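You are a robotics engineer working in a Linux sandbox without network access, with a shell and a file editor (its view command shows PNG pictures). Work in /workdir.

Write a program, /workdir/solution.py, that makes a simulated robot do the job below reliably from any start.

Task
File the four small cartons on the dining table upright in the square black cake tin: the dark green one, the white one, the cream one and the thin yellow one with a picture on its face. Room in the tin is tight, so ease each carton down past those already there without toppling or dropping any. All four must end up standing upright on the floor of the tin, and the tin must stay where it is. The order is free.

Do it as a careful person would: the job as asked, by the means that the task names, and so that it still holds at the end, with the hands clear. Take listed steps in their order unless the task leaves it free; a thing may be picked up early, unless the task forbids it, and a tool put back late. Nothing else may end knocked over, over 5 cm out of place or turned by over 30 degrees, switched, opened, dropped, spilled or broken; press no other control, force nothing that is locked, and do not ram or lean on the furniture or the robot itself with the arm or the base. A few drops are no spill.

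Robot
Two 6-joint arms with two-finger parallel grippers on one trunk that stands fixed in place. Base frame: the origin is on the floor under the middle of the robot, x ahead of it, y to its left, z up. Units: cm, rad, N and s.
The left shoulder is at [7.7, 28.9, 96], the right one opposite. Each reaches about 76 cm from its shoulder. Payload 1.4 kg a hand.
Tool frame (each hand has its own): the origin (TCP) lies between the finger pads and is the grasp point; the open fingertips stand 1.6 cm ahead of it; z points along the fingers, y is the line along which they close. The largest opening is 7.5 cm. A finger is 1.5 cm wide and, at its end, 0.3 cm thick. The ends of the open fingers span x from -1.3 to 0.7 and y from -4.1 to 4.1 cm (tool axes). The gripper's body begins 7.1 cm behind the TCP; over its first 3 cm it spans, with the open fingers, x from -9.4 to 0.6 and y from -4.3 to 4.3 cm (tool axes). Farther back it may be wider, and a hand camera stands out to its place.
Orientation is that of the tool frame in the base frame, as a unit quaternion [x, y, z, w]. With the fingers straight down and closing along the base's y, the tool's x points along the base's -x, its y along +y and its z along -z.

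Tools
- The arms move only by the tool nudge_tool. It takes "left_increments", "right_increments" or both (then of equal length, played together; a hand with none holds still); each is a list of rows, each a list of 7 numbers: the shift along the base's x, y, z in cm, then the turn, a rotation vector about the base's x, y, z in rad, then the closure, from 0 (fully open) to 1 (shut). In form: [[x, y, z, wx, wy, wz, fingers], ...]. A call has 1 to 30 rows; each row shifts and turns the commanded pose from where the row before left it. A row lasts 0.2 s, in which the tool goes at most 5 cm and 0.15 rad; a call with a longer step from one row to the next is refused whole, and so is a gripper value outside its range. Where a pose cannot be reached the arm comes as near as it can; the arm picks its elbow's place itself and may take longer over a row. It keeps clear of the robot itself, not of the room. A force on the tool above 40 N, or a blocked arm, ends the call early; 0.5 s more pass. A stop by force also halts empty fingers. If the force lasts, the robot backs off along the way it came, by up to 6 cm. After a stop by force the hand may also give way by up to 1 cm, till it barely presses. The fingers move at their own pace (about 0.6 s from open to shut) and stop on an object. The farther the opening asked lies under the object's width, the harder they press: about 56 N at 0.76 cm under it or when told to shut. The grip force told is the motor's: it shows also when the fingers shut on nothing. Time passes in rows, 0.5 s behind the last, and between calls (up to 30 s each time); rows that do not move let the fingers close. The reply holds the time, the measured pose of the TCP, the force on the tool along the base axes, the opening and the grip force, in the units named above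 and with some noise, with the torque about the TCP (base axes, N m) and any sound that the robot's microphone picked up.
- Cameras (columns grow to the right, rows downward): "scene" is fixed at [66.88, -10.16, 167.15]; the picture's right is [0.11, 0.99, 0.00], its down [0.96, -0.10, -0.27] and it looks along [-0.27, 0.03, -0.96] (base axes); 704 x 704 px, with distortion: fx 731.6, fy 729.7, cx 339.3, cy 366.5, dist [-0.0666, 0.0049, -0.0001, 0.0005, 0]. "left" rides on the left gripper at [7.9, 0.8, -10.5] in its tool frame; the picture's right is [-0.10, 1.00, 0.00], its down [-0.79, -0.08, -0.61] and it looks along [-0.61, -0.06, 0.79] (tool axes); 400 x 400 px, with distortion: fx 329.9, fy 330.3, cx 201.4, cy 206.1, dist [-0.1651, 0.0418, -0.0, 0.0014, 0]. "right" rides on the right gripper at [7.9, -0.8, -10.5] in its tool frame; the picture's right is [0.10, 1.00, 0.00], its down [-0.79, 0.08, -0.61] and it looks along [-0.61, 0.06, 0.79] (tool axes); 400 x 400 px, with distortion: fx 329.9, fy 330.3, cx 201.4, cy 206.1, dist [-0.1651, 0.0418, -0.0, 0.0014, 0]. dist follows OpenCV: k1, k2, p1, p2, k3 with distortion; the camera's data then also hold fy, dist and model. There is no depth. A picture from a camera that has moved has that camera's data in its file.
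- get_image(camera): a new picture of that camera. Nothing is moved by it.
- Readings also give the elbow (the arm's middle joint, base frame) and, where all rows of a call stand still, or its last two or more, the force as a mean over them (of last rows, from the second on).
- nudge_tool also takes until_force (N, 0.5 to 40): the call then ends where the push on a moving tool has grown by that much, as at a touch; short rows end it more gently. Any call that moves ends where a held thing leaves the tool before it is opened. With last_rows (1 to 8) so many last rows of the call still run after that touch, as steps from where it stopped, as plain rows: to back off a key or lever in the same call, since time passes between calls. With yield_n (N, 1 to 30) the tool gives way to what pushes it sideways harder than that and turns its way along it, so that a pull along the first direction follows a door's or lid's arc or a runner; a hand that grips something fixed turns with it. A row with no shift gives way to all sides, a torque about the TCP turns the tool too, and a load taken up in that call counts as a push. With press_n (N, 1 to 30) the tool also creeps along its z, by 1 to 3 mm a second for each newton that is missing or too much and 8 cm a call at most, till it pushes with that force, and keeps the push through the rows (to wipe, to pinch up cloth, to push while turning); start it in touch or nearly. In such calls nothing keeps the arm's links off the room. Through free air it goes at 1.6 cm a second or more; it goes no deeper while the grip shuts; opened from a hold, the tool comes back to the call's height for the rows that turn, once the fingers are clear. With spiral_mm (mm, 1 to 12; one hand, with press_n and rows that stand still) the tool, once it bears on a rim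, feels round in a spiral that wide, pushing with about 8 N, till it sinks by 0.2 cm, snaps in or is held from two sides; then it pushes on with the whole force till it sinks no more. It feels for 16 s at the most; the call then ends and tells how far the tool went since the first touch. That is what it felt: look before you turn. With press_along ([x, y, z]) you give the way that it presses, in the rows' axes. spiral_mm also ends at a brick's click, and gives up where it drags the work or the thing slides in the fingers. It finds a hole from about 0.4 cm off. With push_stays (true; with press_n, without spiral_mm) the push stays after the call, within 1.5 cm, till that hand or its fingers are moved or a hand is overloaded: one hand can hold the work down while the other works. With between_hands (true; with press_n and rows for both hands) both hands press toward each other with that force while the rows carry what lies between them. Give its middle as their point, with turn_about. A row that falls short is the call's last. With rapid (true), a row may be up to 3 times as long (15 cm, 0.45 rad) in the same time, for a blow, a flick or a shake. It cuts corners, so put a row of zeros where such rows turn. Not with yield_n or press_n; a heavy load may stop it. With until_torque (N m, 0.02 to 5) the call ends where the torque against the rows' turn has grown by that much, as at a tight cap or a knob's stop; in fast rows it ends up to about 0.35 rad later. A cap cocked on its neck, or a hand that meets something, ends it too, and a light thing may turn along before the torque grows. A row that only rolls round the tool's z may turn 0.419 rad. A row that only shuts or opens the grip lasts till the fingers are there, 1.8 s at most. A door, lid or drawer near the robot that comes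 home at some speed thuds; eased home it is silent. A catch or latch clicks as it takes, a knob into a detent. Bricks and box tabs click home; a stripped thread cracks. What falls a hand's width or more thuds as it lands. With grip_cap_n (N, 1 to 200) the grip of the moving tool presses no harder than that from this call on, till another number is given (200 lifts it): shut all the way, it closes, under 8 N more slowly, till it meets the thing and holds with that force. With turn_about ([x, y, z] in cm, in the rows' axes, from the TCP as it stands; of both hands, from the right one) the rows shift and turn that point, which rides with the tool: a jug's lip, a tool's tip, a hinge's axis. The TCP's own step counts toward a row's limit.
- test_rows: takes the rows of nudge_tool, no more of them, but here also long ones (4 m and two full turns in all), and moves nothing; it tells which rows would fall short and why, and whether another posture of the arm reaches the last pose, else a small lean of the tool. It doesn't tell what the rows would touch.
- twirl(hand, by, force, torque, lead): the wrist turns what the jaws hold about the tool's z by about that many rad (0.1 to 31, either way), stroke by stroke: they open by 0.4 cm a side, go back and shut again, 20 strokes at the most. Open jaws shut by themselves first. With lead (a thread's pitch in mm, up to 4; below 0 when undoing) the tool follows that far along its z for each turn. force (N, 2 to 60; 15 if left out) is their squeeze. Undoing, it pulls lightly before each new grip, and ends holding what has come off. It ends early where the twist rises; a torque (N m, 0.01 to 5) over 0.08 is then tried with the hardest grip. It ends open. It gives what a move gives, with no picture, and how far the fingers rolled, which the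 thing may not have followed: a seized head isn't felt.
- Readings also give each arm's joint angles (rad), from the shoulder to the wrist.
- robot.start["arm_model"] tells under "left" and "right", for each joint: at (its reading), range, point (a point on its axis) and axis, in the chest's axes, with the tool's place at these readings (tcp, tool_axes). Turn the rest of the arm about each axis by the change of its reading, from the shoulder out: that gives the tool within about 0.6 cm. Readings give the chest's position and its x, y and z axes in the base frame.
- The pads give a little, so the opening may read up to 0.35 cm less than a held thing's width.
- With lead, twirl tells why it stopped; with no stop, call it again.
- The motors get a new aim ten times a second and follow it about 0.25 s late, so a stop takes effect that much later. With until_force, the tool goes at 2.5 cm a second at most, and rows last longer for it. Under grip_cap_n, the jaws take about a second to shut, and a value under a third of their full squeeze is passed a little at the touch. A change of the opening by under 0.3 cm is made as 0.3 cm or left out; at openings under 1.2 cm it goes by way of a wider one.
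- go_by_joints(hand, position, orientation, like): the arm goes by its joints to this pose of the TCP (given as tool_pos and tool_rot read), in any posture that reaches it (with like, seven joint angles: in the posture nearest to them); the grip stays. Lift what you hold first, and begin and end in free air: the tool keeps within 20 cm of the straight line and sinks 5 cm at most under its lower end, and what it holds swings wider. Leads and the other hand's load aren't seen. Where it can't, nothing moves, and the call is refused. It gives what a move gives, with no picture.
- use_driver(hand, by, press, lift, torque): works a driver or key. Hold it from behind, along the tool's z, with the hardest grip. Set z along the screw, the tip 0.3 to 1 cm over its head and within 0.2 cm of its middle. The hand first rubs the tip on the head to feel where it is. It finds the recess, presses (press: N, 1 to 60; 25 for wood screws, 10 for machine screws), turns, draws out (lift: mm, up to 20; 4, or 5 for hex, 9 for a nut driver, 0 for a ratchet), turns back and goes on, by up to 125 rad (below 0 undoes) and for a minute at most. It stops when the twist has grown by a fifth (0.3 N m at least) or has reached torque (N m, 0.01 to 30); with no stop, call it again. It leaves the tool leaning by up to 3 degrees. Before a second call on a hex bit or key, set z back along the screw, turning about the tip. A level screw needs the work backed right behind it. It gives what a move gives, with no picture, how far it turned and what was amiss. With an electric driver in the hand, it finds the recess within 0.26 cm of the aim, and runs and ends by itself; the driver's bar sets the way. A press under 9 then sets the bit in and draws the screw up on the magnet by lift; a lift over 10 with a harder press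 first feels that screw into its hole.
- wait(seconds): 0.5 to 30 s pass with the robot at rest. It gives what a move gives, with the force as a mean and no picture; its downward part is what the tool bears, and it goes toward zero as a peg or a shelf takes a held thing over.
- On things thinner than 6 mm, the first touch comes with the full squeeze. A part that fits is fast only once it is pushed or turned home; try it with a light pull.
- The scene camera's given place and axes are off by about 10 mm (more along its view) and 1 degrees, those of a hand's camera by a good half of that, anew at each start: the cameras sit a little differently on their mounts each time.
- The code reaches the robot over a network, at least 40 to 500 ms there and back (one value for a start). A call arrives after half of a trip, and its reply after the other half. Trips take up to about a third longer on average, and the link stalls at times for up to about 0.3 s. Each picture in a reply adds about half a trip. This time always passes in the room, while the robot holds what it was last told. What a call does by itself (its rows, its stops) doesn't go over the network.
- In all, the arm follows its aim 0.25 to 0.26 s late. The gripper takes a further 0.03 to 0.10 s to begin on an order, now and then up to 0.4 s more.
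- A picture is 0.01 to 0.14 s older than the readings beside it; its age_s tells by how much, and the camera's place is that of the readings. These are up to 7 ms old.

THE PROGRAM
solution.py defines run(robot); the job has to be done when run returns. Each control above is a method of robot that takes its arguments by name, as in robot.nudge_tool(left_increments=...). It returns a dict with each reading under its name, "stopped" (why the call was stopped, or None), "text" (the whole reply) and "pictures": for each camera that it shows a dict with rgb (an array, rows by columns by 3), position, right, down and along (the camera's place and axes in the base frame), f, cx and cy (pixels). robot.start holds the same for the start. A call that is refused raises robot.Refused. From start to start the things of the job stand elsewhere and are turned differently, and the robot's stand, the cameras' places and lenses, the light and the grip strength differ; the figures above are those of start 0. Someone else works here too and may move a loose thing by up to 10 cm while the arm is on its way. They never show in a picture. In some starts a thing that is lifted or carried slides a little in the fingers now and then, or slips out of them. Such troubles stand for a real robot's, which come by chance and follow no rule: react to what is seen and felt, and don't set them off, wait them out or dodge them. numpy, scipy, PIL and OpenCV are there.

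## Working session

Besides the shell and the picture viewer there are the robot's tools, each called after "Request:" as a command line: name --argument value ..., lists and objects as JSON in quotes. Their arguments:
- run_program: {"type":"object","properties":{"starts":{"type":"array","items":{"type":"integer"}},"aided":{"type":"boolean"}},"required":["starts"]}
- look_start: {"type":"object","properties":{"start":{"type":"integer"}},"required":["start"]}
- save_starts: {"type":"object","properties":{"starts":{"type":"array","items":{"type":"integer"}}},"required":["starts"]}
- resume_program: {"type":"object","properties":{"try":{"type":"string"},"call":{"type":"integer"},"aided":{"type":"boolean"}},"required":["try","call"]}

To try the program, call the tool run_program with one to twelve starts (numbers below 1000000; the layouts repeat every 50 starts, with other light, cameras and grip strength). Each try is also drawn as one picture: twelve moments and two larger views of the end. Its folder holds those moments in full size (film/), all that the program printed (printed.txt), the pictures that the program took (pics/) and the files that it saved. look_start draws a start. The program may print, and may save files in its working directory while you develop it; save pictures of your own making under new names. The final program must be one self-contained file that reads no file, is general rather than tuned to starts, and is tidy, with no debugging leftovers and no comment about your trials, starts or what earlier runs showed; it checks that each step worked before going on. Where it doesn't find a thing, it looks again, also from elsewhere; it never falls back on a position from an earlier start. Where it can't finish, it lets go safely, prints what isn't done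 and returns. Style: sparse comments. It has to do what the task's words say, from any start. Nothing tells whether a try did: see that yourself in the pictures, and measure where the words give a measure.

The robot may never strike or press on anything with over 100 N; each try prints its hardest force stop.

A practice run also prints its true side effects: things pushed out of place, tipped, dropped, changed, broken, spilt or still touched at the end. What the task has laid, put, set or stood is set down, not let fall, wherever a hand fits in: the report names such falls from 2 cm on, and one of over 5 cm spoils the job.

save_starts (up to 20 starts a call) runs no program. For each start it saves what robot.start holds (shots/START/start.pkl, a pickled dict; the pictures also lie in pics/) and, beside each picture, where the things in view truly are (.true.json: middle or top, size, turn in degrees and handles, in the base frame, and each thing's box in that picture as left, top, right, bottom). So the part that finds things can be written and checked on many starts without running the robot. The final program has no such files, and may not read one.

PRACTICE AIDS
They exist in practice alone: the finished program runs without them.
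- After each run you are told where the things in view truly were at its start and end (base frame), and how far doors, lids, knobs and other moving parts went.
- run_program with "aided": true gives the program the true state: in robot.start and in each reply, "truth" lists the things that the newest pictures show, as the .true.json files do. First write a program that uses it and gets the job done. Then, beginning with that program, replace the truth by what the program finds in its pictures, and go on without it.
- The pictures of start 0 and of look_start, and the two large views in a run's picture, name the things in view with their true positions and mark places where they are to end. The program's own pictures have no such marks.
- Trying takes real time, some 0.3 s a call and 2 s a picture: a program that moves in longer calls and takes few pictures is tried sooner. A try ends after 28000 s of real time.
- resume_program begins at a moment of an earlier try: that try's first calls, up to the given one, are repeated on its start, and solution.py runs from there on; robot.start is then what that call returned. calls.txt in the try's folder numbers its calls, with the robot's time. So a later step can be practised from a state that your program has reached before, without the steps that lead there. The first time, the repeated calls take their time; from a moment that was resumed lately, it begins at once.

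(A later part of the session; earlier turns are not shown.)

```bash
cd /workdir/dev; cat p6_exec.py
```

```text
# ---------------------------------------------------------------- doing the job

GRIP_FORCE = 10
FAST, CARRYING, SLOW = 2.6, 1.6, 0.45  # cm a row
SEARCHED = [(40, 10), (50, -15), (60, 5), (65, -25), (35, 25), (40, -1)]


class Setback(Exception):
    """A step didn't work out; the job goes on from a fresh look."""


class Job:
    def __init__(self, robot):
        self.robot, self.world = robot, World(robot.start)
        self.closure = {hand: 0.0 for hand in HANDS}
        self.parked, self.surveyed, self.spots = set(), set(), []
        self.aim, self.origin = None, None
        for hand in HANDS:
            self.world.digest(View(robot.start["pictures"][hand], hand))

    # Moving

    def send(self, hand, steps, **options):
        rows = [[*map(float, step), self.closure[hand]] for step in steps]
        for first in range(0, len(rows), 30):
            try:
                reply = self.robot.nudge_tool(**{hand + "_increments": rows[first:first + 30]}, **options)
            except self.robot.Refused as refusal:
                raise Setback(f"a move was refused: {refusal}")
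            self.world.readings = reply
            self.parked.discard(hand)
            for name, holder in list(self.world.held.items()):
                if holder == hand and self.closure[hand] == 1 and not self.holds(hand, name):
                    self.world.forget(name)
                    raise Setback(f"the {name} carton slipped out")
            if reply["stopped"] or any("out of reach" in key for key in reply):
                log(reply["text"])  # DEV
                raise Setback(f"the {hand} arm stopped short")

    def holds(self, hand, name):
        return abs(self.world.width(hand) + 0.1 - span(name, inverse(self.world.value[name]))) < 0.5

    def follow(self, hand, poses, pace):
        """Leads the tool from where it is through true poses, starting and ending gently."""
        world = self.world
        aims = np.array([arm_chain(hand, q)[2] for q in [world.joints_read(hand), *world.joints_for(hand, poses)]])
        changes = np.array([difference(b, a) for a, b in zip(aims, aims[1:])])
        rows = np.hypot(np.linalg.norm(changes[:, :3], axis=1), 20 * np.linalg.norm(changes[:, 3:], axis=1)) / pace
        marks = np.r_[0, np.cumsum(rows + 1e-6)]
        count = int(marks[-1]) + 1 + 3 * (marks[-1] > 3)
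        speeds = np.minimum(np.minimum(np.arange(count), np.arange(count)[::-1]) + 1, 3)
        times = np.minimum(np.r_[0, np.cumsum(speeds)] / speeds.sum() * marks[-1], marks[-1])
        path = frame(np.column_stack([np.interp(times, marks, axis) for axis in aims[:, :3, 3].T]),
                     Slerp(marks, Rotation.from_matrix(aims[:, :3, :3]))(times).as_matrix())
        self.send(hand, [difference(b, a) for a, b in zip(path, path[1:])])

    def glide(self, hand, goal, pace):
        if self.world.leeway(hand, goal) < -0.02:
            raise Setback(f"a pose is beyond the {hand} arm")
        self.follow(hand, goal[None], pace)

    def settle(self, hand, goal, pace, across=0.15, upward=0.3):
        """Goes to a pose and makes up for what the soft joints leave undone."""
        for attempt in range(6):
            tool = self.world.tool(hand)
            if 0 < goal[2, 3] - tool[2, 3] < 2 * upward:
                goal = raised(goal, tool[2, 3] - goal[2, 3])
            error = np.abs(difference(goal, tool))
            if (error < (across, across, upward, 0.02, 0.02, 0.02)).all():
                break
            self.glide(hand, goal, pace)
            if self.world.tool(hand)[2, 3] - goal[2, 3] > (1.5 if attempt else 2 + 0.1 * error[2]):
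                raise Setback(f"something is under the {hand} hand")
        log(f"   settle {attempt} {difference(self.world.tool(hand), goal) * [1, 1, 1, 57, 57, 57]}")  # DEV

    def rise(self, hand, height, pace):
        self.glide(hand, raised(self.world.tool(hand), height), pace)

    def travel(self, hand, goal, least=0, pace=FAST):
        """Rises as far as needed and crosses to above the goal; returns the pose aimed at."""
        poses = route(self.world, hand, goal, least)
        if poses is None:
            raise Setback(f"the {hand} hand has no clear way")
        log(f"   route {hand} up {poses[0, 2, 3] - self.world.tool(hand)[2, 3]:.1f} to {poses[-1, :3, 3]} (+{poses[-1, 2, 3] - goal[2, 3]:.1f})")  # DEV
        for _ in range(2):
            if poses[0, 2, 3] - self.world.tool(hand)[2, 3] > 0.7:
                self.glide(hand, poses[0], min(pace, CARRYING))
        self.follow(hand, poses[1:], pace)
        return poses[-1]

    def open(self, hand, width):
        self.closure[hand] = float(np.clip(1 - width / OPEN, 0, 1))
        if abs(self.world.width(hand) - width) > 0.1:
            self.send(hand, np.zeros((2, 6)))

    def park(self, hand):
        if hand not in self.parked:
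            self.travel(hand, pointing((30, -44 * HANDS[hand], 102), -0.5 * HANDS[hand], 0.5))
            self.open(hand, OPEN)
            self.parked.add(hand)

    def work_with(self, hand):
        for other in HANDS:
            if other != hand:
                self.park(other)

    # Looking

    def look(self, camera):
        view = View(self.robot.get_image(camera=camera)["pictures"][camera], camera)
        SNAPS.append(pickle.dumps({k: v for k, v in vars(self.world).items() if k != "notes"}))  # DEV
        shown = self.world.digest(view)
        log(f"  look {camera} #{PICS[0]} t={self.world.readings['t']:.0f} " + " ".join(f"{n[0]}{f.quality * 100:.0f}/{f.count}({np.linalg.norm(f.change[:3]):.1f},{57 * np.linalg.norm(f.change[3:]):.0f})" + "!" * (shown.get(n) is False) for n, f in self.world.notes.items()))  # DEV
        audit(self.world)  # DEV
        return view, shown

    def look_from(self, hand, target, aside):
        pose = viewpoint(self.world, hand, target, aside)
        if pose is None:
            return None
        self.work_with(hand)
        self.travel(hand, pose)
        return self.look(hand)

    def update(self, view, shown):
        for name in shown:
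            if shown[name] is False and name not in self.world.held:
                self.world.forget(name)
        self.world.find(view, RESTS[:1], 0.68)
        self.world.find(view, RESTS, 0.58)

    def take_stock(self):
        """Finds everything anew with the arms out of the way, and with the hands' cameras if need be."""
        world = self.world
        for hand in HANDS:
            self.park(hand)
        self.update(*self.look("scene"))
        targets = [world.lost[name][:2] for name in world.unknown() if name in world.lost]
        for target, aside in zip(targets * 2 + SEARCHED, itertools.cycle((0.6, -0.6))):
            if world.unknown():
                seen = self.look_from("left" if target[1] > 0 else "right", np.array([*target, TABLE + 4]), aside)
                if seen:
                    world.find(seen[0], RESTS, 0.62)
                    self.update(*self.look("scene"))
        if "tin" not in world.value:
            raise Setback("the tin can't be found")
        if not self.spots:
            tin = world.value["tin"]
            self.spots = [pose[:2, 3] + share * (tin[:2, 3] - pose[:2, 3]) for pose in world.things().values()
                          if not in_tin(pose, tin) for share in (0.1, 0.35)]

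    def survey(self, hand, name):
        """Looks from two sides, which tells how the arm truly stands to the things."""
        self.world.distrust(hand)
        target = (self.world.value["tin"][:3, 3] + self.world.value[name][:3, 3]) / 2
        for aside in (-0.5 * HANDS[hand], 0.5 * HANDS[hand]):
            seen = self.look_from(hand, target, aside)
            if seen and True not in seen[1].values():
                raise Setback(f"the {hand} camera doesn't see things where they should be")
        self.surveyed.add(hand)

    def watch(self):
        """Makes sure by the fixed camera that the things in its sight are still in their places."""
        gone = [name for name, shown in self.look("scene")[1].items() if shown is False]
        for name in gone:
            self.world.forget(name)
        if gone:
            raise Setback(f"the {gone[0]} one isn't where it was")

    # Handling

    def pick(self, move):
        name, hand, world = move.name, move.hand, self.world
        planned, width = world.value[name], opening(name, move.grasp)
        snug = width - span(name, move.grasp) < 1
        self.aim, self.origin = (hand, planned @ move.grasp), move._replace(place=planned)
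        self.work_with(hand)
        self.travel(hand, planned @ move.grasp, HOVER)
        self.open(hand, width)
        for height in (HOVER, 4.5, 0):
            for attempt in range(4):
                goal = raised(world.value[name] @ move.grasp, height)
                self.settle(hand, goal, CARRYING if height > 5 else SLOW, 0.5 if height > 5 else 0.07 if snug else 0.2,
                            0.6 if height > 5 else 0.3)
                if height == 4.5 and not snug:
                    break
                if height > 5:
                    self.watch()
                if self.look(hand)[1][name] is False:
                    raise Setback(f"the {name} carton isn't where it was")
                change = difference(world.value[name], planned)
                if np.linalg.norm(change[:2]) > 1.5 or abs(change[5]) > 0.2:
                    raise Setback(f"the {name} carton has been moved")
                off = (inverse(world.tool(hand)) @ raised(world.value[name] @ move.grasp, height))[:3, 3]
                log(f"   off {height} {off}")  # DEV
                if height > 5 or abs(off[1]) < (0.1 if snug and height else 0.35) and np.linalg.norm(off) < 0.8:
                    break
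        self.closure[hand] = 1.0
        self.send(hand, np.zeros((3, 6)), grip_cap_n=GRIP_FORCE)
        log(f"   shut {world.width(hand)} {world.readings[hand + '_grasp_force']}")  # DEV
        world.grip(name, hand)
        if not self.holds(hand, name):
            world.forget(name)
            raise Setback(f"the {name} carton wasn't gripped")
        self.rise(hand, 2.5, SLOW)
        return move._replace(grasp=inverse(world.value[name]))

    def stance(self, move):
        return move.place @ inverse(self.world.value[move.name])

    def suits(self, move):
        """Whether the carton, as it now sits in the fingers, can still be set down as planned."""
        goal = self.stance(move)
        around = placed(goal, hand_spheres(move.hand, opening(move.name, move.grasp)))
        room = min(gap(around, box) for box in surroundings(self.world))
        outline = placed(move.place, carton_spheres(move.name))
        room = min(room, *(gap(outline, box) for box in surroundings(self.world)))
        return room > 0.2 and self.world.leeway(move.hand, goal) > 0.02

    def place(self, move):
        """Carries the carton to above its place and chooses another if it doesn't fit there as it now sits."""
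        world = self.world
        for _ in range(3):
            tin, self.aim = world.value["tin"], (move.hand, self.stance(move))
            self.travel(move.hand, self.stance(move), 3, CARRYING)
            self.watch()
            self.look(move.hand)
            if world.astray:
                raise Setback(f"the {move.hand} camera doesn't see things where they should be")
            move = move._replace(place=world.value["tin"] @ inverse(tin) @ move.place)
            log(f"   in hand {difference(world.value[move.name], inverse(move.grasp)) * [1, 1, 1, 57, 57, 57]} w {world.width(move.hand)}")  # DEV
            if self.suits(move):
                return self.set_down(move)
            move = plan(world, self.to_do(), self.spots)
            if move is None:
                break
        self.put_back()

    def set_down(self, move):
        name, hand, world = move.name, move.hand, self.world
        tin = world.value.get("tin")
        height = max(world.tool(hand)[2, 3] - self.stance(move)[2, 3], 3)
        while height > 3 and world.leeway(hand, raised(self.stance(move), height)) < 0.01:
            height -= 0.2
        self.settle(hand, raised(self.stance(move), height), SLOW, 0.2, 0.8)
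        self.settle(hand, raised(self.stance(move), 1.5), 0.8, 0.25, 0.5)
        self.look(hand)
        log(f"   in hand {difference(world.value[name], inverse(move.grasp)) * [1, 1, 1, 57, 57, 57]} w {world.width(hand)}")  # DEV
        if tin is not None:
            move = move._replace(place=world.value["tin"] @ inverse(tin) @ move.place)
        self.settle(hand, raised(self.stance(move), 1), SLOW)
        self.touch_down(hand, self.stance(move))
        self.release(hand, name)

    def put_back(self):
        """Returns the held carton to where it was taken from, unless what was missing shows on the way there."""
        missing = self.world.unknown()
        self.travel(self.origin.hand, self.stance(self.origin), 3, CARRYING)
        self.update(*self.look("scene"))
        self.look(self.origin.hand)
        if missing and not self.world.unknown():
            return
        if not self.suits(self.origin):
            raise Setback(f"there is no room for the {self.origin.name} carton")
        self.set_down(self.origin)

    def touch_down(self, hand, goal):
        """Lowers the carton a little past where it should bear; the soft joints take up the rest."""
        self.glide(hand, raised(goal, -0.3), 0.3)
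        for _ in range(7):
            before = self.world.tool(hand)[2, 3] - goal[2, 3]
            log(f"   down {before:.2f} F {self.world.readings[hand + '_ft_force']}")  # DEV
            self.send(hand, [(0, 0, -0.2, 0, 0, 0)] * 2)
            height, push = self.world.tool(hand)[2, 3] - goal[2, 3], self.world.readings[hand + "_ft_force"][2]
            if before - height < 0.1 and (height < 0.2 or push > 5) or height < -0.6:
                break

    def release(self, hand, name):
        world = self.world
        pose = world.locate(name)[0]
        log(f"   release at {(inverse(world.value.get('tin', np.eye(4))) @ pose)[:3, 3] - (0, 0, HALF[name][2] + TIN_FLOOR)} lean {np.degrees(pose[2, :2])} F {world.readings[hand + '_ft_force']}")  # DEV
        self.open(hand, opening(name, inverse(world.value[name])))
        world.rest(name, pose, 0.25, 0.04)
        self.rise(hand, 5.5, SLOW)
        shown = self.look(hand)[1]
        if shown[name] is False:
            raise Setback(f"the {name} carton doesn't stand where it was put")

    def to_do(self):
        things = self.world.things()
        return [name for name in CARTONS if name in self.world.value and
                not (name in things and upright(things[name]) and "tin" in things and
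                     in_tin(things[name], things["tin"]))]

    def step(self):
        """Makes the next move; returns False when none is left."""
        move = plan(self.world, self.to_do(), self.spots) if self.to_do() else None
        if move is None:
            if not self.world.held:
                return False
            self.put_back()
            return True
        log(f"MOVE {move.name} {move.hand} tilt {np.degrees(np.arctan2(-(move.place @ move.grasp)[2, 0], -(move.place @ move.grasp)[2, 2])):.0f} span {span(move.name, move.grasp)} to {(inverse(self.world.value['tin']) @ move.place)[:3, 3]} cost {plan.last[0]:.1f}")  # DEV
        if move.hand not in self.surveyed:
            self.survey(move.hand, move.name)
        else:
            self.place(move if self.world.held else self.pick(move))
        self.aim = None
        return True

    def free_hands(self):
        """Lifts each empty hand out of what it stands among."""
        for hand in HANDS:
            if hand not in self.parked:
                if self.closure[hand] == 1 and self.world.width(hand) > 0.5:
                    self.open(hand, min(OPEN, self.world.width(hand) + SPREAD))
                height = TABLE + 15 - self.world.tool(hand)[2, 3]
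                if height > 1:
                    self.rise(hand, min(height, 6), SLOW)

    def work(self):
        """Looks at how things stand and does what is left to do; returns True if there was nothing."""
        if self.world.held:
            self.update(*self.look("scene"))
            if self.world.unknown():
                self.put_back()
        if not self.world.held:
            self.free_hands()
            self.take_stock()
            self.surveyed.clear()
        for moves in range(16):
            if not self.step():
                return moves == 0
        return False

    def withdraw(self):
        if self.world.held:
            self.put_back()
        if self.world.held:
            return False
        self.free_hands()
        self.take_stock()
        return True

    def let_go(self):
        """Lowers a carton that is still held until it touches, and leaves it there."""
        for name, hand in list(self.world.held.items()):
            with contextlib.suppress(Setback):
                self.send(hand, [(0, 0, -SLOW, 0, 0, 0)] * 60, until_force=6)
            if name in self.world.held:
                self.release(hand, name)
        return self.withdraw()


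def run(robot):
    job = Job(robot)
    for action in [job.work] * 12 + [job.withdraw] * 2 + [job.let_go] * 2:
        try:
            if action():
                break
        except Setback as setback:
            print(f"Looking again, as {setback}.")
            job.world.sore += [job.aim] if job.aim else []
            job.aim = None
    left = job.to_do() + job.world.unknown()
    print("Not done: " + ", ".join(left) if left else "All four cartons stand in the tin.")
```

```bash
cd /workdir/dev; cat p4_world.py
```

```text
# ---------------------------------------------------------------- what is known of the world

TIN_WALLS = corners((TIN_INNER, -TIN_HALF, 0), (TIN_HALF, TIN_HALF, TIN_RIM + 0.1)) @ spin(2, np.arange(4) * np.pi / 2)
RESTS = [np.eye(3), spin(0, -np.pi / 2), spin(0, np.pi / 2), spin(1, np.pi / 2), spin(1, -np.pi / 2), spin(0, np.pi)]


def variances(*sigmas):
    return np.diag(np.repeat(sigmas, 6 // len(sigmas)) ** 2.0)


def own_axes(pose, spread):
    axes = twists(frame((0, 0, 0), pose[:3, :3]))
    return axes.T @ spread @ axes


def upright(pose):
    return pose[..., 2, 2] > 0.98


def in_tin(pose, tin):
    return np.abs((inverse(tin) @ pose)[..., :2, 3]).max(-1) < TIN_INNER


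class World:
    """One Kalman filter over the errors of the cameras and arms and the poses of the tin and the cartons.

    A held carton's pose is kept in the frame of the tool that holds it.
    """

    def __init__(self, start):
        keys = ["scene", "wobble", "tin", *CARTONS, *itertools.product(HANDS, ("joints", "base", "mount"))]
        self.slot = {key: slice(6 * i, 6 * i + 6) for i, key in enumerate(keys)}
        self.cov = np.zeros((6 * len(keys),) * 2)
        self.value, self.held, self.reversed, self.readings = {}, {}, set(), start
        self.lost = {}  # where each missing thing last was
        self.sore = []  # hands and tool poses at which a step went wrong
        self.astray = False  # whether the last picture of a hand's camera belied what is known
        self.put("scene", camera_pose(start["pictures"]["scene"]), variances(1, 1, 1.5, 0.015, 0.015, 0.015))
        self.put("wobble", np.eye(4), variances(0, 0))
        for hand in HANDS:
            mount = inverse(self.tool_read(hand)) @ camera_pose(start["pictures"][hand])
            self.put((hand, "mount"), mount, variances(0.6, 0.01))
            self.distrust(hand)

    def distrust(self, hand):
        """Drops all that has been learnt about an arm's errors."""
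        self.put((hand, "joints"), np.zeros(6), variances(0.025, 0.025, 0.025, 0.05, 0.04, 0.05))
        self.put((hand, "base"), np.eye(4), variances(0.8, 0.003))
        # The joints' errors show in the hand's turn far more than in its place.
        points, axes, tool = arm_chain(hand, arm_joints(hand, pointing((45, -10 * HANDS[hand], 88), 0, 0.4))[0])
        mix = np.eye(len(self.cov))
        mix[self.slot[hand, "base"], self.slot[hand, "joints"]][:3] = np.cross(axes, points - tool[:3, 3]).T
        self.cov = mix @ self.cov @ mix.T

    def put(self, key, value, spread):
        slot = self.slot[key]
        self.cov[slot], self.cov[:, slot] = 0, 0
        self.value[key], self.cov[slot, slot] = value, spread

    def rest(self, name, pose, shift, twist):
        """Notes a thing as lying flat on the table or in the tin, near the given pose."""
        axis = np.abs(pose[2, :3]).argmax()
        rotation = Rotation.align_vectors([UP * np.sign(pose[2, axis])], [pose[:3, axis]])[0].as_matrix() @ pose[:3, :3]
        height = TABLE
        if name != "tin":
            height += HALF[name][axis] + TIN_FLOOR * ("tin" in self.value and in_tin(pose, self.value["tin"]))
        self.held.pop(name, None)
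        self.put(name, frame((*pose[:2, 3], height), rotation), variances(0, 0))
        self.loosen(name, variances(shift, shift, 0.02, 0.002, 0.002, twist))

    def grip(self, name, hand):
        """Notes a carton as held: squared up and centred between the fingers."""
        pose = inverse(self.tool(hand)) @ self.value[name]
        axis = np.abs(pose[1, :3]).argmax()
        rotation = Rotation.align_vectors([(0, np.sign(pose[1, axis]), 0)], [pose[:3, axis]])[0].as_matrix()
        self.held[name] = hand
        self.put(name, frame(pose[:3, 3] * (1, 0, 1), rotation @ pose[:3, :3]), variances(0, 0))
        self.loosen(name, variances(0.1, 0.05, 0.1, 0.01, 0.02, 0.01))

    def loosen(self, name, spread):
        """Adds doubt, given along the axes of the frame that a thing's pose is kept in."""
        self.cov[self.slot[name], self.slot[name]] += own_axes(self.value[name], spread)

    def slippage(self, name, sideways, swing):
        """How a held carton may have slid down or sideways between the pads and swung about them."""
        down = self.tool(self.held[name])[2, :3] * (1, 0, 1)
        spread = variances(sideways, 0.02, sideways, 0.002, swing, 0.002)
        spread[:3, :3] += np.outer(down, down)
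        motion = twists(inverse(self.value[name]))
        return motion @ spread @ motion.T

    def forget(self, name):
        self.lost[name] = self.locate(name)[0][:3, 3]
        del self.value[name]
        self.held.pop(name, None)

    def unknown(self):
        return [name for name in ("tin", *CARTONS) if name not in self.value]

    def things(self):
        return {name: self.value[name] for name in ("tin", *CARTONS) if name in self.value and name not in self.held}

    def tool_read(self, hand):
        readings = self.readings
        return frame(readings[hand + "_tool_pos"], Rotation.from_quat(readings[hand + "_tool_rot"]).as_matrix())

    def joints_read(self, hand):
        return np.delete(self.readings[hand + "_joint angles"], 2)

    def width(self, hand):
        return self.readings[hand + "_grip_width"]

    def joints_for(self, hand, poses):
        """The joint readings at which the tool truly has these poses."""
        return arm_joints(hand, inverse(self.value[hand, "base"]) @ poses)[0] - self.value[hand, "joints"]

    def leeway(self, hand, poses):
        """How far the poses are from the joints' ends, in radians; a cm of spare reach counts as 0.06."""
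        q, spare = arm_joints(hand, inverse(self.value[hand, "base"]) @ poses)
        q = q - self.value[hand, "joints"]
        room = np.minimum(q - JOINT_LOW, JOINT_HIGH - q).min(-1)
        return np.minimum(room, 0.06 * (spare - 0.3))

    def tool_at(self, hand, q):
        return self.value[hand, "base"] @ arm_chain(hand, q + self.value[hand, "joints"])[2]

    def tool(self, hand):
        return self.tool_at(hand, self.joints_read(hand))

    def locate(self, key):
        """The pose of a camera, a tool or a thing, and how it moves with the filter's state."""
        if key in HANDS:
            base = self.value[key, "base"]
            points, axes, _ = arm_chain(key, self.joints_read(key) + self.value[key, "joints"])
            pose, motion = self.tool(key) @ self.value["wobble"], np.zeros((6, len(self.cov)))
            motion[:, self.slot[key, "joints"]] = twists(base) @ np.vstack([np.cross(points, axes).T, axes.T])
            motion[:, self.slot[key, "base"]], motion[:, self.slot["wobble"]] = twists(base), twists(pose)
            return pose, motion
        carrier = key[0] if isinstance(key, tuple) else self.held.get(key)
        pose, motion = self.locate(carrier) if carrier else (np.eye(4), np.zeros((6, len(self.cov))))
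        pose = pose @ self.value[key]
        motion[:, self.slot[key]] = twists(pose)
        return pose, motion

    def unhidden(self, view, name, pose):
        """A function that gives, for a blur, the edges of a thing that the other things and the arms leave in sight."""
        eye = self.locate(view.key)[0][:3, 3]
        own_eye = carry(inverse(pose), eye[None])[0]
        if name in HANDS:
            return lambda blur: finger_edges(self.width(name), own_eye, view.f, blur)
        screens = [solid(carry(self.locate(other)[0], corners(-HALF[other] - 0.1, HALF[other] + 0.1)))
                   for other in CARTONS if other != name and other in self.value]
        if name != "tin" and "tin" in self.value:
            screens += [solid(wall) for wall in carry(self.value["tin"], TIN_WALLS)]
        arms = [arm_spheres(hand, self.joints_read(hand)) for hand in HANDS if hand != view.source]
        centres, radii = np.hsplit(np.vstack(arms), [3])
        facing = np.array([-1, -1, 1]) if name in self.reversed else np.ones(3)

        def edges(blur):
            rows = thing_edges(name, own_eye * facing, view.f, blur) * np.r_[facing, facing, 1]
            points = carry(pose, rows[:, :3])
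            sights = points - eye
            share = np.clip((centres - eye) @ sights.T / (sights ** 2).sum(1), 0, 1)
            hidden = (np.linalg.norm(eye + share[..., None] * sights - centres[:, None], axis=2) < radii).any(0)
            for screen in screens:
                hidden |= blocked(points, eye, screen)
            return rows[~hidden]
        return edges

    def match(self, view, name, pose=None, slack=0, company=()):
        """Fits a thing, or a hand's fingers, to the picture from where it is believed or supposed to be.

        The things in its company are fitted along with it, as one body.
        """
        camera, camera_motion = self.locate(view.key)
        pose, motion = self.locate(name) if pose is None else (pose, 0)
        relation = twists(inverse(pose)) @ (motion - camera_motion)
        spread = relation @ self.cov @ relation.T + variances(0.04, 0.006) + slack
        screens = []
        if view.source in HANDS and name not in HANDS:
            screens = [solid(carry(inverse(self.value[view.key]), part))
                       for part in gripper_solids(self.width(view.source))]
        parts = [(inverse(pose) @ at, self.unhidden(view, key, at))
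                 for key, at in [(name, pose)] + [(other, self.value[other]) for other in company]]

        def edges(blur):
            return np.vstack([carry_edges(at, part(blur)) for at, part in parts])
        return align(view, edges, inverse(camera) @ pose, spread, screens), relation, spread

    def absorb(self, fit, relation, spread, noise=0):
        curvature = variances(np.linalg.norm(fit.change[:3]) * np.linalg.norm(fit.change[3:]), 0)
        gain = self.cov @ relation.T @ np.linalg.inv(spread + curvature)
        remaining = np.linalg.inv(np.linalg.inv(spread) + np.linalg.solve(np.eye(6) + np.dot(fit.information, noise),
                                                                        fit.information))
        self.cov -= gain @ (spread - remaining) @ gain.T
        self.cov = (self.cov + self.cov.T) / 2
        change = gain @ fit.change
        for key, value in self.value.items():
            step = change[self.slot[key]]
            self.value[key] = value + step if value.ndim == 1 else moved(value, step)

    def follow(self, view, name, learn=True):
        """Tells whether a thing shows at its place, or None where too little of it could, and learns from it."""
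        match = self.match(view, name)
        if match[0].count < 25:
            return None
        if name in CARTONS and match[0].quality < 0.75:
            self.reversed ^= {name}
            other = self.match(view, name)
            if other[0].quality > 0.6 and other[0].score > match[0].score + 6:
                log(f"   flip {name} q {match[0].quality:.2f} -> {other[0].quality:.2f}")  # DEV
                match = other
            else:
                self.reversed ^= {name}
        slacks, plain = [], match[0].count > (220 if name == "tin" else 65)
        if name in self.held:
            slacks = [self.slippage(name, 0.1, 0.15)] + [self.slippage(name, 1.0, 0.4)] * bool(match[0].quality < 0.6)
        elif view.source == "scene" and match[0].quality < 0.78 and plain:
            slacks = [own_axes(self.value[name], variances(1.0, 1.0, 0.02, 0.002, 0.002, 0.2))]
        for slack in slacks:
            fit = self.match(view, name, slack=slack)[0]
            if fit.quality > max(0.62, match[0].quality + 0.06) and fit.score > match[0].score + 8:
                log(f"   loose {name} {fit.change.round(2)} q {match[0].quality:.2f} -> {fit.quality:.2f}")  # DEV
                self.put(name, moved(self.value[name], fit.change), slack)
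                match = self.match(view, name)
        self.notes[name] = match[0]  # DEV
        if match[0].quality <= 0.5:
            return False if plain or match[0].count > 55 and match[0].quality < 0.3 else None
        if learn:
            self.absorb(*match)
        return True

    def digest(self, view):
        """Learns from a picture; tells for each thing whether it showed where it should."""
        self.put("wobble", np.eye(4), variances(0.05, 0.002))
        self.notes = {}  # DEV
        camera, things, shown, learn = inverse(self.locate(view.key)[0]), self.things(), {}, True

        def detail(name):
            points = carry(camera @ things[name], self.unhidden(view, name, things[name])(2.5)[:, :3])
            return (sample(view.valid, view.project(points)) * (points[:, 2] > 2)).sum() / (3 if name == "tin" else 1)

        names = sorted(things, key=detail, reverse=True)
        if view.source in HANDS:
            slot, self.astray = self.slot[view.source, "joints"], False
            self.cov[slot, slot] += variances(0.0015, 0.003)
            held = [name for name, hand in self.held.items() if hand == view.source]
            if held:
                self.cov[self.slot[held[0]], self.slot[held[0]]] += self.slippage(held[0], 0.3, 0.15) / 100
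                shown[held[0]] = self.follow(view, held[0])
            else:
                match = self.match(view, view.source)
                self.notes["fingers"] = match[0]  # DEV
                if match[0].quality > 0.7:
                    self.absorb(*match)
            for least in (0.42, 0.57) if names else ():
                match = self.match(view, names[0], slack=variances(0.1, 0.005), company=names[1:])
                learn = match[0].quality > least and match[0].count > 50
                self.astray = match[0].quality < 0.33 and match[0].count > 80
                self.notes["all"] = match[0]  # DEV
                if learn:
                    self.absorb(*match, variances(0.15, 0.01))
                if learn or match[0].count <= 50:
                    break
                self.cov[slot, slot] += variances(0.012, 0.025)
        return shown | {name: self.follow(view, name, learn) for name in names}

    def find(self, view, rests, least):
        """Searches the whole picture for things whose place is unknown."""
        camera, found = self.locate(view.key)[0], []
        for name in self.unknown():
            for rest in RESTS[:1] if name == "tin" else rests:
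                for pose in sightings(view, camera, name, rest, 4):
                    for flip in (0, np.pi)[:1 if name == "tin" else 2]:
                        start = frame(pose[:3, 3], spin(2, flip) @ pose[:3, :3])
                        slack = own_axes(start, variances(0.3, 0.3, 0.3, 0.01, 0.01, 0.08))
                        edges = self.unhidden(view, name, start)
                        fit = align(view, edges, inverse(camera) @ start, slack)
                        if fit.quality > least and fit.count > 40:
                            found.append((fit.quality + 0.001 * fit.score, name, moved(start, fit.change)))
        for _, name, pose in sorted(found, key=lambda entry: -entry[0]):
            taken = [other[:2, 3] for key, other in self.things().items() if key != "tin"]
            if name not in self.value and (name == "tin" or all(np.linalg.norm(pose[:2, 3] - at) > 2.2 for at in taken)):
                self.rest(name, pose, 2.0, 0.1)
                log(f'   found {name} {_:.2f} at {pose[:3, 3].round(1)} up {pose[2, :3].round(1)}')  # DEV
                self.absorb(*self.match(view, name))
```

```bash
cd /workdir/dev; cut -c1-200 p2_print.py | head -60; cat p3_vision.py p3b_fit.py p9_dev.py
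```

```text
# The print on the cartons in four greys, 64 pixels a row: four tops, then four fronts and the back, on their sides.
PRINT = np.frombuffer(zlib.decompress(base64.b64decode(
    "eNrtXI1ypiAMdJf3f+f7IAkEAQXtNzedwkxtT10I4WeTEO84dtlllwM3/+7dKYWBBAL0rc8lQB+EQHnHfvfK5yXgUwk+r3/qiX98KhQQcMR78VGI"
    "9aXn5/Yj9vMjNTDVGKIgIkb4PEOqNFbCDj5VGtuQZo4kyKHdQIWnPav7LzLHR1T5aQ+iMFqx9i806kbUHew3jqxKQK/2l93bZZddXpawyy67JKap"
    "bwEr+Ei0H46MHKwkLPVB2ByM1Agqy4NN+1AD4cOaiYwFz8zhiLdpdggaPJGoMQohVkemcEFFayIxMuJffbxogbIrRJpNJggzPtUnN8NZWdKx2E1K"
    "7ZRbsd+Ua7pLu4wK325K3NN5l1122eUvlmfbP4yTWahRfGmKR3vdSPLS5XUo1UXaTJ4w1Spw5NcYAEy8nVgUEQgl3YhXThbelktD4BEvCIoZIO4z"
    "xQSg2DfZfSYO9vEIihfGp/Fxgw89+TM+WQ4ZDzEmxLyg+PlN++mm2hARb/0XQ0x0k60fnvFp/ETLpBhdgFpwEpTQquNoQKySXXbZZZdd/gr9X+z6"
    "H4KRh6junTnmwmk9hH6OQvT5nlKQxPm7cuBIZkFkakA96MRo6RoFSV73kU4Z2MqhTKmmgTC/vxeDBzkKgGOAjy9ovCD3JFE2xTKREIFEAtpgiQQL"
    "Cj7fg+DVLIl9OHr2k74gUQc6zhe82CSKR6vAQ1tJLJ9MMRxiSwjhp5qD6m/T/y67yJJ3R3DrZeO/hI871nO8ObCL+NSmoxeu4dNGLO6v7LFr+BIg"
    "FiDFibvDZ8+QzllfwctJ9aHn7zAB+vKzh7f21foglaPRjClP41qOuJP+THjaYNRwM2NOeFo1ifzoYhkNXC8DfJBYfebHqoLUvXPFYpSwjL8pT0L+"
    "dfPM6Qf9/stRQX5M9x7pfXZ2x9/mbyu/Kp4DvNNfGXv3HukraOXPeGZD0Y8ffQkd/aPov7ZNaBWd8M38geHR4tkU4Fp+PbSZxiPvP9Zqzmfp4k/y"
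    "s+jftr1T/8cVnOd/PX4Y4Xk7fv6labzvux+nZXx3/TEfpp3wcPLDLO8Bnld4nWqCJzv4jv7z/ofytCe/PQ4jvJ+20tHO/nm6X+2/LLsbyXYDRXf/"
    "9cuIwQ4uT+t8kj+LN5Qq4AP+LeO3jnd7NR/wd4VnmKDPK/tnyoDZ9t//xW8PaJcfDsDVptoyvOTNvmj/bYDn1fnQq/5ryOwNHngT4HJ4MwOD/7k4"
    "QUVxerSqRGj60w1cVhFU6Tfz8VwSpd7XOMZDPRiU+CAsnXiiAmmr1p/usZMSiN1GN3+5suWa3DgZwCmOaZ7nOHbJov88/djrAPrzk6p/mh4rA/Ye"
    "H0r7Zf2a3GZX8lr+ZB2iuJJV+7zWn0S4JbrLak5iavxocqPrP/N2+M1sLLYsM1Q6P7Uu/frTWLW4YrxcP/VROvJZSDVUnNsA3h2PA6+2Tyf/w+Yl"
    "0v9m/3uVgsjAfb6wy++24d7ZRl/Fh9+OD9/Hh9+P54l3Nbo93z5W2P8H8M60GeC7fgmL/56DqEM8e3g9H9cwonxzN4r99PFiJh+ZN0f4LrFpq571"
    "V9rPHqOJvyx/+T7Tsh6H48cRPqmAyXZ5oD8N3unJzwWeY/2l3A5c9r8//829svRIhMf6OzSNdWn8fFT4ZvwG4me7Xu3cNXz5hlVC6WP5B+tPs1/l"
    "m9M0DYb6785/CxXrCsTi/uGk02zdJbzbPx6tP0rg3HqPa/2P2y+xSC7p31703s3a/vGd/X96/d7gyafts/V9V/r/Lf7mL7c/uPF/2/7mLXARD0te"
    "sfDUGl6+3LQjR67iZVPN/LmMz7Gm9ARv8MF/5TmNh8NzHU+UWir9j8JYjf5ZlOiTkMacd0E55ySmpUrMhyiZPpysJJNnR38+k2EUMzus/8P5y2Hs"
    "tgR8jSCt/1NnQUxBWz8XKv3XuQM3eJ7GnzP0jxywzzFc9izcC/3pBlASfB5EHUMJPRf510KxZmFV+Dp36G4S8zz/bqvgkY9u6vY7KhzNviOnXvBi"
    "/g17UM5Lhvq/0gD9eVEbNM99H59clAM7r79JzYNFAo+fHTT4LgQ+mn/2sePT+Xuhvwm2Lolt5DLezT/yCV4PyEI5eiQXzFBK2ABP43cs/2cE8UD/"
    "Do9H+nPtE4/woeDxzn7PKZb/13/gL29/nz8tb0B+4Miwsg44NaUvjLcS9Bqsz7sdLCVhV3Yv6ezfu0WFnLBAL+r0NMpfdFnLA/xF8gUzceXvuDmN"
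    "Z/Z+ir66NsSV2U3HuotriPDJ/1xdg5px28zB+eYPZ5lW1XCm/zW+ereDbxOMrrI6Rvi6gpUDe3ZCcVhJGOvYZMOEs9F5Rf2EK/hOJsls/0f6G0+W"
    "cfuPKYLDSO68/kJYcav748cX8i9Fcs/6X2m+s4qIlwOAS1/0XhpLR3pFl3ze/svxC2BP/qv6zvrv6a+injNkYv3U+L67yJ9Yf61feOutTBnVuef0"
    "v37QqP2u/bZN3iflH5a90Mo="
)), np.uint8).reshape(-1, 64).astype(np.float32)


@functools.cache
def print_edges(name):
    """Edge rows of a carton's print, each followed by its face's normal and its scale in cm."""
    index, half, grain, rows = list(CARTONS).index(name), HALF[name], 0.04, []
    faces = ((PRINT[32 * index:][:32], (1, 0, 0), (0, -1, 0)),
             (PRINT[128 + 48 * index:][:48].T, (1, 0, 0), (0, 0, -1)),
             (PRINT[320:].T, (-1, 0, 0), (0, 0, -1)))
    for tile, right, down in faces:
        axes, normal = np.array([right, down], float), np.cross(down, right)
        extent = np.abs(axes) @ half
        size = np.round(2 * extent / grain).astype(int)
        for scale in (0.06, 0.12, 0.24, 0.48):
            smooth = cv2.GaussianBlur(cv2.resize(tile, size), (0, 0), scale / grain)
            gy, gx = np.gradient(smooth)
            slope = np.hypot(gx, gy)
            spots = np.dstack(np.indices(slope.shape)[::-1])
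            ahead = unit(np.dstack([gx, gy]))
            places = (spots + 0.5) / size * 2 * extent - extent
            ridge = (slope >= sample(slope, spots + ahead)) & (slope >= sample(slope, spots - ahead))
            slope *= ridge & (np.abs(places) < extent - 1.6 * scale).all(2)
            least = max(0.4 * slope.max(), 0.12 * grain / scale)
            while slope.max() > least:
                y, x = np.unravel_index(slope.argmax(), slope.shape)
                direction = np.cross(ahead[y, x] @ axes, normal)
                rows.append(np.r_[places[y, x] @ axes + normal * half, direction, 1, normal, scale])
                cv2.circle(slope, (int(x), int(y)), int((0.1 + 1.4 * scale) / grain), 0, -1)
    return np.array(rows)
# ---------------------------------------------------------------- pictures and edge models

OPPONENT = np.array([[0.33, 0.34, 0.33], [0.5, -0.5, 0.0], [0.25, 0.25, -0.5]], np.float32)


def sample(image, pixels):
    shape = pixels.shape[:-1] + image.shape[2:]
    if not pixels.size:
        return np.zeros(shape, np.float32)
    flat = pixels.reshape(-1, pixels.shape[-2], 2).astype(np.float32)
    return cv2.remap(image, flat, None, cv2.INTER_LINEAR).reshape(shape)


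def edge_field(image, valid, blur):
    """Colour slopes along x and y, their noise floor, and the contrast-free field of edges and slopes."""
    smooth = cv2.GaussianBlur(image, (0, 0), blur)
    gx, gy = (cv2.Sobel(smooth, -1, dx, 1 - dx) * valid[..., None] / 8 for dx in (1, 0))
    xx, yy, xy = (gx * gx).sum(2), (gy * gy).sum(2), (gx * gy).sum(2)
    floor = 2 * np.sqrt(np.median((xx + yy)[valid > 0])) + 0.5 / blur
    power = xx + yy + np.float32(floor ** 2)
    field = np.dstack([(xx - yy) / power, 2 * xy / power, gx[..., 0] / power ** 0.5, gy[..., 0] / power ** 0.5])
    if blur < 2:  # soft shading is no edge
        shading = sum((cv2.GaussianBlur(slope, (0, 0), 2.5 * blur) ** 2).sum(2) for slope in (gx, gy))
        field *= np.clip(4 - 4 * np.sqrt(shading / power), 0, 1)[..., None]
    return gx, gy, floor, field


def field_weights(normals, signed):
    nx, ny = normals.T
    weights = [(nx * nx - ny * ny) * ~signed, 2 * nx * ny * ~signed, nx * signed, ny * signed]
    return np.column_stack(weights).astype(np.float32)


def camera_pose(picture):
    axes = np.column_stack([picture["right"], picture["down"], picture["along"]])
    return frame(picture["position"], Rotation.from_matrix(axes).as_matrix())


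class View:
    """An undistorted picture with its edge fields."""

    def __init__(self, picture, source="scene"):
        self.source, self.key = source, (source, "mount") if source in HANDS else source
        rows, columns = picture["rgb"].shape[:2]
        pad = 16
        self.f, self.centre = picture["f"], np.array([picture["cx"], picture["cy"]]) + pad
        lens = np.array([[self.f, 0, picture["cx"]], [0, picture.get("fy", self.f), picture["cy"]], [0, 0, 1]])
        ideal = np.array([[self.f, 0, self.centre[0]], [0, self.f, self.centre[1]], [0, 0, 1]])
        u, v = cv2.initUndistortRectifyMap(lens, np.array(picture.get("dist", [0] * 5), float), None, ideal,
                                           (columns + 2 * pad, rows + 2 * pad), cv2.CV_32FC1)
        colours = picture["rgb"].astype(np.float32) @ OPPONENT.T
        self.image = cv2.remap(colours, u, v, cv2.INTER_CUBIC, borderMode=cv2.BORDER_REPLICATE)
        self.valid = ((u > 2) & (u < columns - 3) & (v > 2) & (v < rows - 3)).astype(np.float32)
        self.burnt = (cv2.erode(self.image[..., 0], np.ones((5, 5))) > 238).astype(np.float32)
        self.nominal = camera_pose(picture)  # DEV
        self.scales = {}

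    def project(self, points):
        return self.f * points[..., :2] / np.maximum(points[..., 2:], 0.5) + self.centre

    def edges(self, blur):
        if blur not in self.scales:
            self.scales[blur] = edge_field(self.image, self.valid, blur)
        return self.scales[blur]


# An edge is a row: point, direction, and 1 where it is known to be darker on its right (seen from the camera).

def line(start, end, eye, step, signed=0):
    """Edge rows along a segment, about `step` radians apart as seen from the eye."""
    count = int(np.linalg.norm(unit(start - eye) - unit(end - eye)) / step) + 1
    points = start + np.outer((np.arange(count) + 0.5) / count, end - start)
    return np.column_stack([points, np.tile(np.r_[unit(end - start), signed], (count, 1))])


def carry_edges(pose, rows):
    return np.column_stack([carry(pose, rows[:, :3]), rows[:, 3:6] @ pose[:3, :3].T, rows[:, 6]])


def carton_edges(name, eye, f, blur):
    half, rows = HALF[name] - 0.025, []  # the edges are rounded
    for axis in range(3):
        i, j = (axis + 1) % 3, (axis + 2) % 3
        for a, b in itertools.product((-1, 1), repeat=2):
            if a * eye[i] > half[i] or b * eye[j] > half[j]:
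                ends = np.zeros((2, 3))
                ends[:, i], ends[:, j], ends[:, axis] = a * half[i], b * half[j], np.array([-0.94, 0.94]) * half[axis]
                rows.append(line(*ends, eye, (2 + 1.5 * blur) / f))
    marks = print_edges(name)
    sight = eye - marks[:, :3]
    facing = (unit(sight) * marks[:, 7:10]).sum(1)
    slant = facing / np.linalg.norm(np.cross(unit(sight), marks[:, 3:6]), axis=1)
    size = marks[:, 10] * f * slant / np.linalg.norm(sight, axis=1) / np.hypot(blur, 0.7)
    rows.append(marks[(facing > 0.2) & (size > 0.7) & ((size < 1.4) | (marks[:, 10] < 0.1)), :7])
    return np.vstack(rows)


def tin_ring(half, radius, height, eye, step):
    angles = np.linspace(0, np.pi / 2, 5)
    quarter = radius * np.column_stack([np.cos(angles), np.sin(angles), 0 * angles])
    quarter += (half - radius, half - radius, height)
    ring = np.vstack([quarter @ spin(2, k * np.pi / 2).T for k in range(4)])
    edges = np.vstack([line(b, a, eye, step, 1) for a, b in zip(ring, np.roll(ring, -1, 0))])
    outward = np.cross(UP, edges[:, 3:6])
    nearness = ((eye - edges[:, :3]) * outward).sum(1) / max(eye[2] - height, 0.1)
    return edges, outward, nearness


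def tin_edges(eye, f, blur):
    """The outer and inner edge of the rim, the far edge of the floor and the outline of the rounded foot."""
    step = (2 + 1.5 * blur) / f
    outer, _, nearness = tin_ring(10.04, 2.47, 4.4, eye, step)
    outer[:, 6] = nearness < 0.2
    inner, _, nearness = tin_ring(9.2, 1.65, 4.46, eye, step)
    inner[:, 6] = nearness < 0
    rim = np.vstack([outer, inner[((nearness < 0) | (nearness > 0.5)) & (blur < 3)]])
    steepness = unit(eye - rim[:, :3])[:, 2]
    rim[:, 6] *= steepness > 0.65  # seen at a slant, the rim may shine
    floor, _, nearness = tin_ring(8.76, 1.3, 1.1, eye, step)
    floor = floor[(nearness < -0.1) & (nearness > -0.9) & (eye[2] > 15)] * (1, 1, 1, -1, -1, -1, 1)
    foot, outward, nearness = tin_ring(9.19, 1.9, 0.78, eye, step)
    foot[:, :3] += 0.75 * (unit(np.cross(eye - foot[:, :3], foot[:, 3:6])) - outward)
    rows = np.vstack([rim[steepness > 0.22], floor, foot[nearness > 0.3]])
    return rows[np.linalg.norm(eye - rows[:, :3], axis=1) > 9]


def agreement(view, blur, pixels, normals, signed):
    """How well the picture bears out each edge, from -1 to 1."""
    return np.einsum("...nk,nk->...n", sample(view.edges(blur)[3], pixels), field_weights(normals, signed))


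def edge_offsets(view, blur, pixels, normals, signed, reach):
    """Distance along each normal to the likeliest edge in the picture, and its weight."""
    steps = np.linspace(-2.5 * reach, 2.5 * reach, 21)
    along = pixels + steps[:, None, None] * normals
    gx, gy, floor, _ = view.edges(blur)
    slope = sample(gx, along) * normals[:, :1] + sample(gy, along) * normals[:, 1:]
    strength = np.where(signed, slope[..., 0], np.linalg.norm(slope, axis=-1))
    before, at, after = strength[:-2], strength[1:-1], strength[2:]
    trust = np.clip(agreement(view, blur, along[1:-1], normals, signed), 0, 1) * ((at > before) & (at >= after))
    liking = trust * (np.maximum(at, 0) / floor) ** 0.3 * np.exp(-0.5 * (steps[1:-1, None] / (1.3 * reach)) ** 2)
    best = liking.argmax(0), np.arange(len(pixels))
    bend = np.minimum(before[best] - 2 * at[best] + after[best], -1e-6)
    shift = np.clip(0.5 * (before[best] - after[best]) / bend, -0.5, 0.5)
    return steps[1:-1][best[0]] + shift * (steps[1] - steps[0]), trust[best]
def finger_edges(width, eye, f, blur):
    outlines = [(FINGER_OUTLINE + (0, width / 2, 0)) * (1, side, 1) for side in (1, -1)]
    return np.vstack([line(a, b, eye, (4 + 1.5 * blur) / f) for points in outlines for a, b in zip(points, points[1:])])


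def thing_edges(name, eye, f, blur):
    return tin_edges(eye, f, blur) if name == "tin" else carton_edges(name, eye, f, blur)


Fit = collections.namedtuple("Fit", "change information quality count score")


def align(view, edges, pose, spread, screens=()):
    """Fits a body's edges to the picture, starting from its pose in the camera frame and that pose's covariance.

    edges(blur) gives the body's edge rows; screens are solids, in the camera frame, that hide them.
    """
    edges, stiffness = functools.cache(edges), np.linalg.inv(spread)

    def project(change, blur):
        placed, rows = moved(pose, change), edges(blur)
        points = carry(placed, rows[:, :3])
        shown = (points[:, 2] > 2) & (sample(view.valid, view.project(points)) > 0.99)
        for screen in screens:
            shown &= ~blocked(points, np.zeros(3), screen)
        rows, points = rows[shown], points[shown]
        depth = points[:, 2, None, None]
        flow = view.f / depth * (placed[:2, :3] - points[:, :2, None] / depth * placed[2, :3])
        normals = unit((flow @ rows[:, 3:6, None])[:, ::-1, 0] * (1, -1))
        flow = np.concatenate([flow, np.cross(rows[:, None, :3], flow)], 2)
        return view.project(points), normals, rows[:, 6] > 0, flow

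    def refine(change, coarsest):
        for blur, reach in ((2.5, 2.5), (1.5, 2), (1.5, 1.4), (0.9, 1.1), (0.9, 0.9)):
            if blur > coarsest:
                continue
            pixels, normals, signed, flow = project(change, blur)
            offsets, trust = edge_offsets(view, blur, pixels, normals, signed, reach)
            slopes, step = np.einsum("ni,nij->nj", normals, flow), np.zeros(6)
            for tolerance in (1.0, 0.7, 0.5, 0.5):
                weights = trust / (1 + ((offsets - slopes @ step) / (tolerance * reach)) ** 2) / (2 * reach) ** 2
                information = slopes.T @ (weights[:, None] * slopes)
                step = np.linalg.solve(information + stiffness, slopes.T @ (weights * offsets) - stiffness @ change)
            change = change + step
        pixels, normals, signed, _ = project(change, blur)
        borne = agreement(view, blur, pixels, normals, signed)
        borne = borne[(borne > 0.3) | (sample(view.burnt, pixels) < 0.5)]
        return Fit(change, information, borne.sum() / max(len(borne), 1), len(borne),
                   (borne - 0.3).sum() - 0.7 * change @ stiffness @ change)

    def search(centre, blur, window, trials):
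        """Refines the three best places that random trial finds within about `window` pixels of the centre."""
        pixels, normals, signed, flow = project(centre, blur)
        flow = flow.reshape(-1, 6)
        metric, guesses, starts = flow.T @ flow / max(len(pixels), 1), centre[None], []
        for kept, count, firmness, radius in ((1, trials, 0.7, window), (60, 12, 2.7, blur), (30, 12, 11, blur / 2.2)):
            steps = rng.normal(size=(kept, count, 6)) * (np.arange(count) > 0)[:, None]
            scatter = np.linalg.cholesky(np.linalg.inv(firmness * stiffness + metric / radius ** 2))
            guesses = (guesses[:kept, None] + steps @ scatter.T).reshape(-1, 6)
            shifted = pixels + ((guesses - centre) @ flow.T).reshape(len(guesses), -1, 2)
            scores = agreement(view, blur, shifted, normals, signed).sum(1)
            scores -= 0.4 * (guesses @ stiffness * guesses).sum(1)
            best = np.arange(count) if kept == 1 else scores.reshape(kept, count).argmax(1) + count * np.arange(kept)
            guesses = guesses[best[np.argsort(-scores[best])]]
        for guess in guesses:
            if len(starts) < 3 and all((guess - other) @ metric @ (guess - other) > 2 * blur ** 2 for other in starts):
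                starts.append(guess)
        return [refine(start, blur) for start in starts]

    rng, flow = np.random.default_rng(0), project(np.zeros(6), 1.5)[3]
    if len(flow) < 12:
        return Fit(np.zeros(6), np.zeros((6, 6)), 0, len(flow), 0)
    doubt = np.sqrt((flow @ spread * flow).sum() / len(flow))
    fits = [refine(np.zeros(6), 1.5)]
    if doubt > 9:
        fits += search(np.zeros(6), 2.5 if doubt < 18 else 4.0, np.inf, 1500 if doubt < 30 else 4000)
    fits += search(max(fits, key=lambda fit: fit.score).change, 1.5, 6, 1000 if doubt > 5 else 200)
    return max(fits, key=lambda fit: fit.score)


def sightings(view, camera, name, rest, count):
    """Likely poses of a thing that rests a given way up, found by sliding its top over a plan of the table."""
    scale, low, size = 4.0, np.array([10.0, -55.0]), (330, 400)
    middle = 0 if name == "tin" else np.abs(rest[2]) @ HALF[name]
    top = TABLE + (4.4 if name == "tin" else 2 * middle)
    plan = np.dstack([*(np.indices(size).T / scale + low).T, np.full(size, top)])
    points = carry(inverse(camera), plan)
    pixels = view.project(points)
    valid = (sample(view.valid, pixels) > 0.99) & (points[..., 2] > 2)
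    if valid.sum() < 100:
        return []
    field = edge_field(sample(cv2.GaussianBlur(view.image, (0, 0), 0.7), pixels), valid.astype(np.float32), 0.9)[3]
    rows = thing_edges(name, rest.T @ (0, 0, 1000), 1000 * scale, 0.9)
    reach = int(np.linalg.norm((rows[:, :3] @ rest.T)[:, :2], axis=1).max() * scale) + 2
    field = cv2.copyMakeBorder(field, *[reach] * 4, cv2.BORDER_CONSTANT)
    yaws = np.radians(np.arange(0, 90, 3) if name == "tin" else np.arange(0, 360, 7.5))
    scores = []
    for yaw in yaws:
        rotation, kernel = spin(2, yaw) @ rest, np.zeros((2 * reach + 1, 2 * reach + 1, 4), np.float32)
        spots = np.round(rows[:, :3] @ rotation.T * scale).astype(int) + reach
        normals = (rows[:, 3:6] @ rotation.T)[:, :2] * (1, -1)
        np.add.at(kernel, (spots[:, 0], spots[:, 1]), field_weights(normals, rows[:, 6] > 0))
        scores.append(cv2.matchTemplate(field, kernel, cv2.TM_CCORR))
    best, turns, poses = np.max(scores, 0), yaws[np.argmax(scores, 0)], []
    for _ in range(count):
        i, j = np.unravel_index(best.argmax(), best.shape)
        poses.append(frame((*plan[i, j, :2], TABLE + middle), spin(2, turns[i, j]) @ rest))
        cv2.circle(best, (int(j), int(i)), int(1.5 * scale), -1e6, -1)
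    return poses


import pickle, traceback
np.set_printoptions(precision=2, suppress=True, linewidth=200)
PICS, LINES, TAPE, SNAPS = [0], [], [], []
def log(*a): LINES.append(" ".join(map(str, a)))
_print = print
def print(*a): log(*a); _print(*a)
NAMES = {'box of stock cubes': 'green', 'box of bay leaves': 'white', 'box of dried yeast': 'cream', 'box of cake candles': 'yellow'}
TRUE = {}
def audit(W):
    o = TAPE[-1][2]
    if "truth" not in o: return
    out = ""
    for t in list(TAPE[0][2].get("truth", [])) * (not TRUE) + list(o["truth"]):
        if t["name"] == "cake tin1": TRUE["tin"] = np.array(t["top"][:2] + [76.]), t["yaw"], 0
        if t["name"] in NAMES:
            n = NAMES[t["name"]]; new = np.array(t["centre"]), t["yaw"], t["tilt"]
            if n in TRUE and n not in W.held and np.linalg.norm(new[0] - TRUE[n][0]) > 0.15 and n not in TRUE.get("was", []): out += f" TRUE-MOVED {n} {new[0] - TRUE[n][0]} tilt {t['tilt']}"
            TRUE[n] = new
    TRUE["was"] = list(W.held)
    if "tin" in W.value and "tin" in TRUE:
        T = W.value["tin"]; dy = (np.degrees(np.arctan2(T[1, 0], T[0, 0])) - TRUE["tin"][1] + 45) % 90 - 45
        for t in o["truth"]:
            n = NAMES.get(t["name"])
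            if n in W.value and n in W.notes and W.notes[n].count > 24:
                P = W.locate(n)[0]; e = P[:3, 3] - T[:3, 3] - spin(2, np.radians(dy)) @ (TRUE[n][0] - TRUE["tin"][0])
                ey = (np.degrees(np.arctan2(P[1, 0], P[0, 0])) - dy - t["yaw"] + 180) % 360 - 180
                if n in W.held or np.linalg.norm(e) > 0.4 or abs(ey) > 3 or t["tilt"] > 1: out += f" {n[0]}err {e.round(1)} yaw {ey:.0f} tilt {t['tilt']}"
    if out: log("     true:" + out)
class Tap:
    def __init__(s, r):
        s.r, s.start, s.Refused = r, r.start, r.Refused
        s.rng = np.random.default_rng(int(r.start["pictures"]["scene"]["rgb"][::50, ::50].sum()) + SEED)
        s.carry, s.carries, s.share, s.last = s.rng.integers(1, 5), 0, s.rng.uniform(0.1, 1.1), r.start
    def fault(s, kw):
        key = [k for k in kw if k.endswith("_increments")][0]; R = np.array(kw[key]); w = s.last[key[:-10] + "grip_width"]
        if FAULT != "drop" or "truth" not in s.start or R[-1, 6] < 1 or np.linalg.norm(R[:, :2].sum(0)) < 8: return None
        s.carries += 1
        if s.carries != s.carry: return None
        j = max(1, min(len(R), int(s.share * len(R)))); c = max(0, 1 - (w + 1.0) / 7.5)
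        s.r.nudge_tool(**{key: R[:j].tolist()})
        o = s.r.nudge_tool(**{key: [[0] * 6 + [c]] * 3 + [[0] * 6 + [1]] * 3})
        print(f"INJECTED DROP carry {s.carry} share {s.share:.2f} at {o[key[:-10] + 'tool_pos']}")
        return o
    def __getattr__(s, k):
        def call(**kw):
            o = k == "nudge_tool" and s.fault(kw) or getattr(s.r, k)(**kw)
            if k == "nudge_tool": s.last = o
            PICS[0] += k == "get_image"
            TAPE.append((k, kw, o))
            if "sound" in o.get("text", "") or "heard" in o.get("text", ""): log("   SOUND", len(TAPE), [l for l in o["text"].splitlines() if "sound" in l or "heard" in l])
            return o
        return call
_run = run
def run(robot):
    PICS[0] = 0; LINES.clear(); TAPE.clear(); SNAPS.clear(); TRUE.clear()
    try:
        _run(Tap(robot))
    except Exception:
        print(traceback.format_exc())
    open("log.txt", "w").write("\n".join(LINES) + "\n")
    pickle.dump((robot.start, TAPE, SNAPS), open("tape.pkl", "wb"))
```

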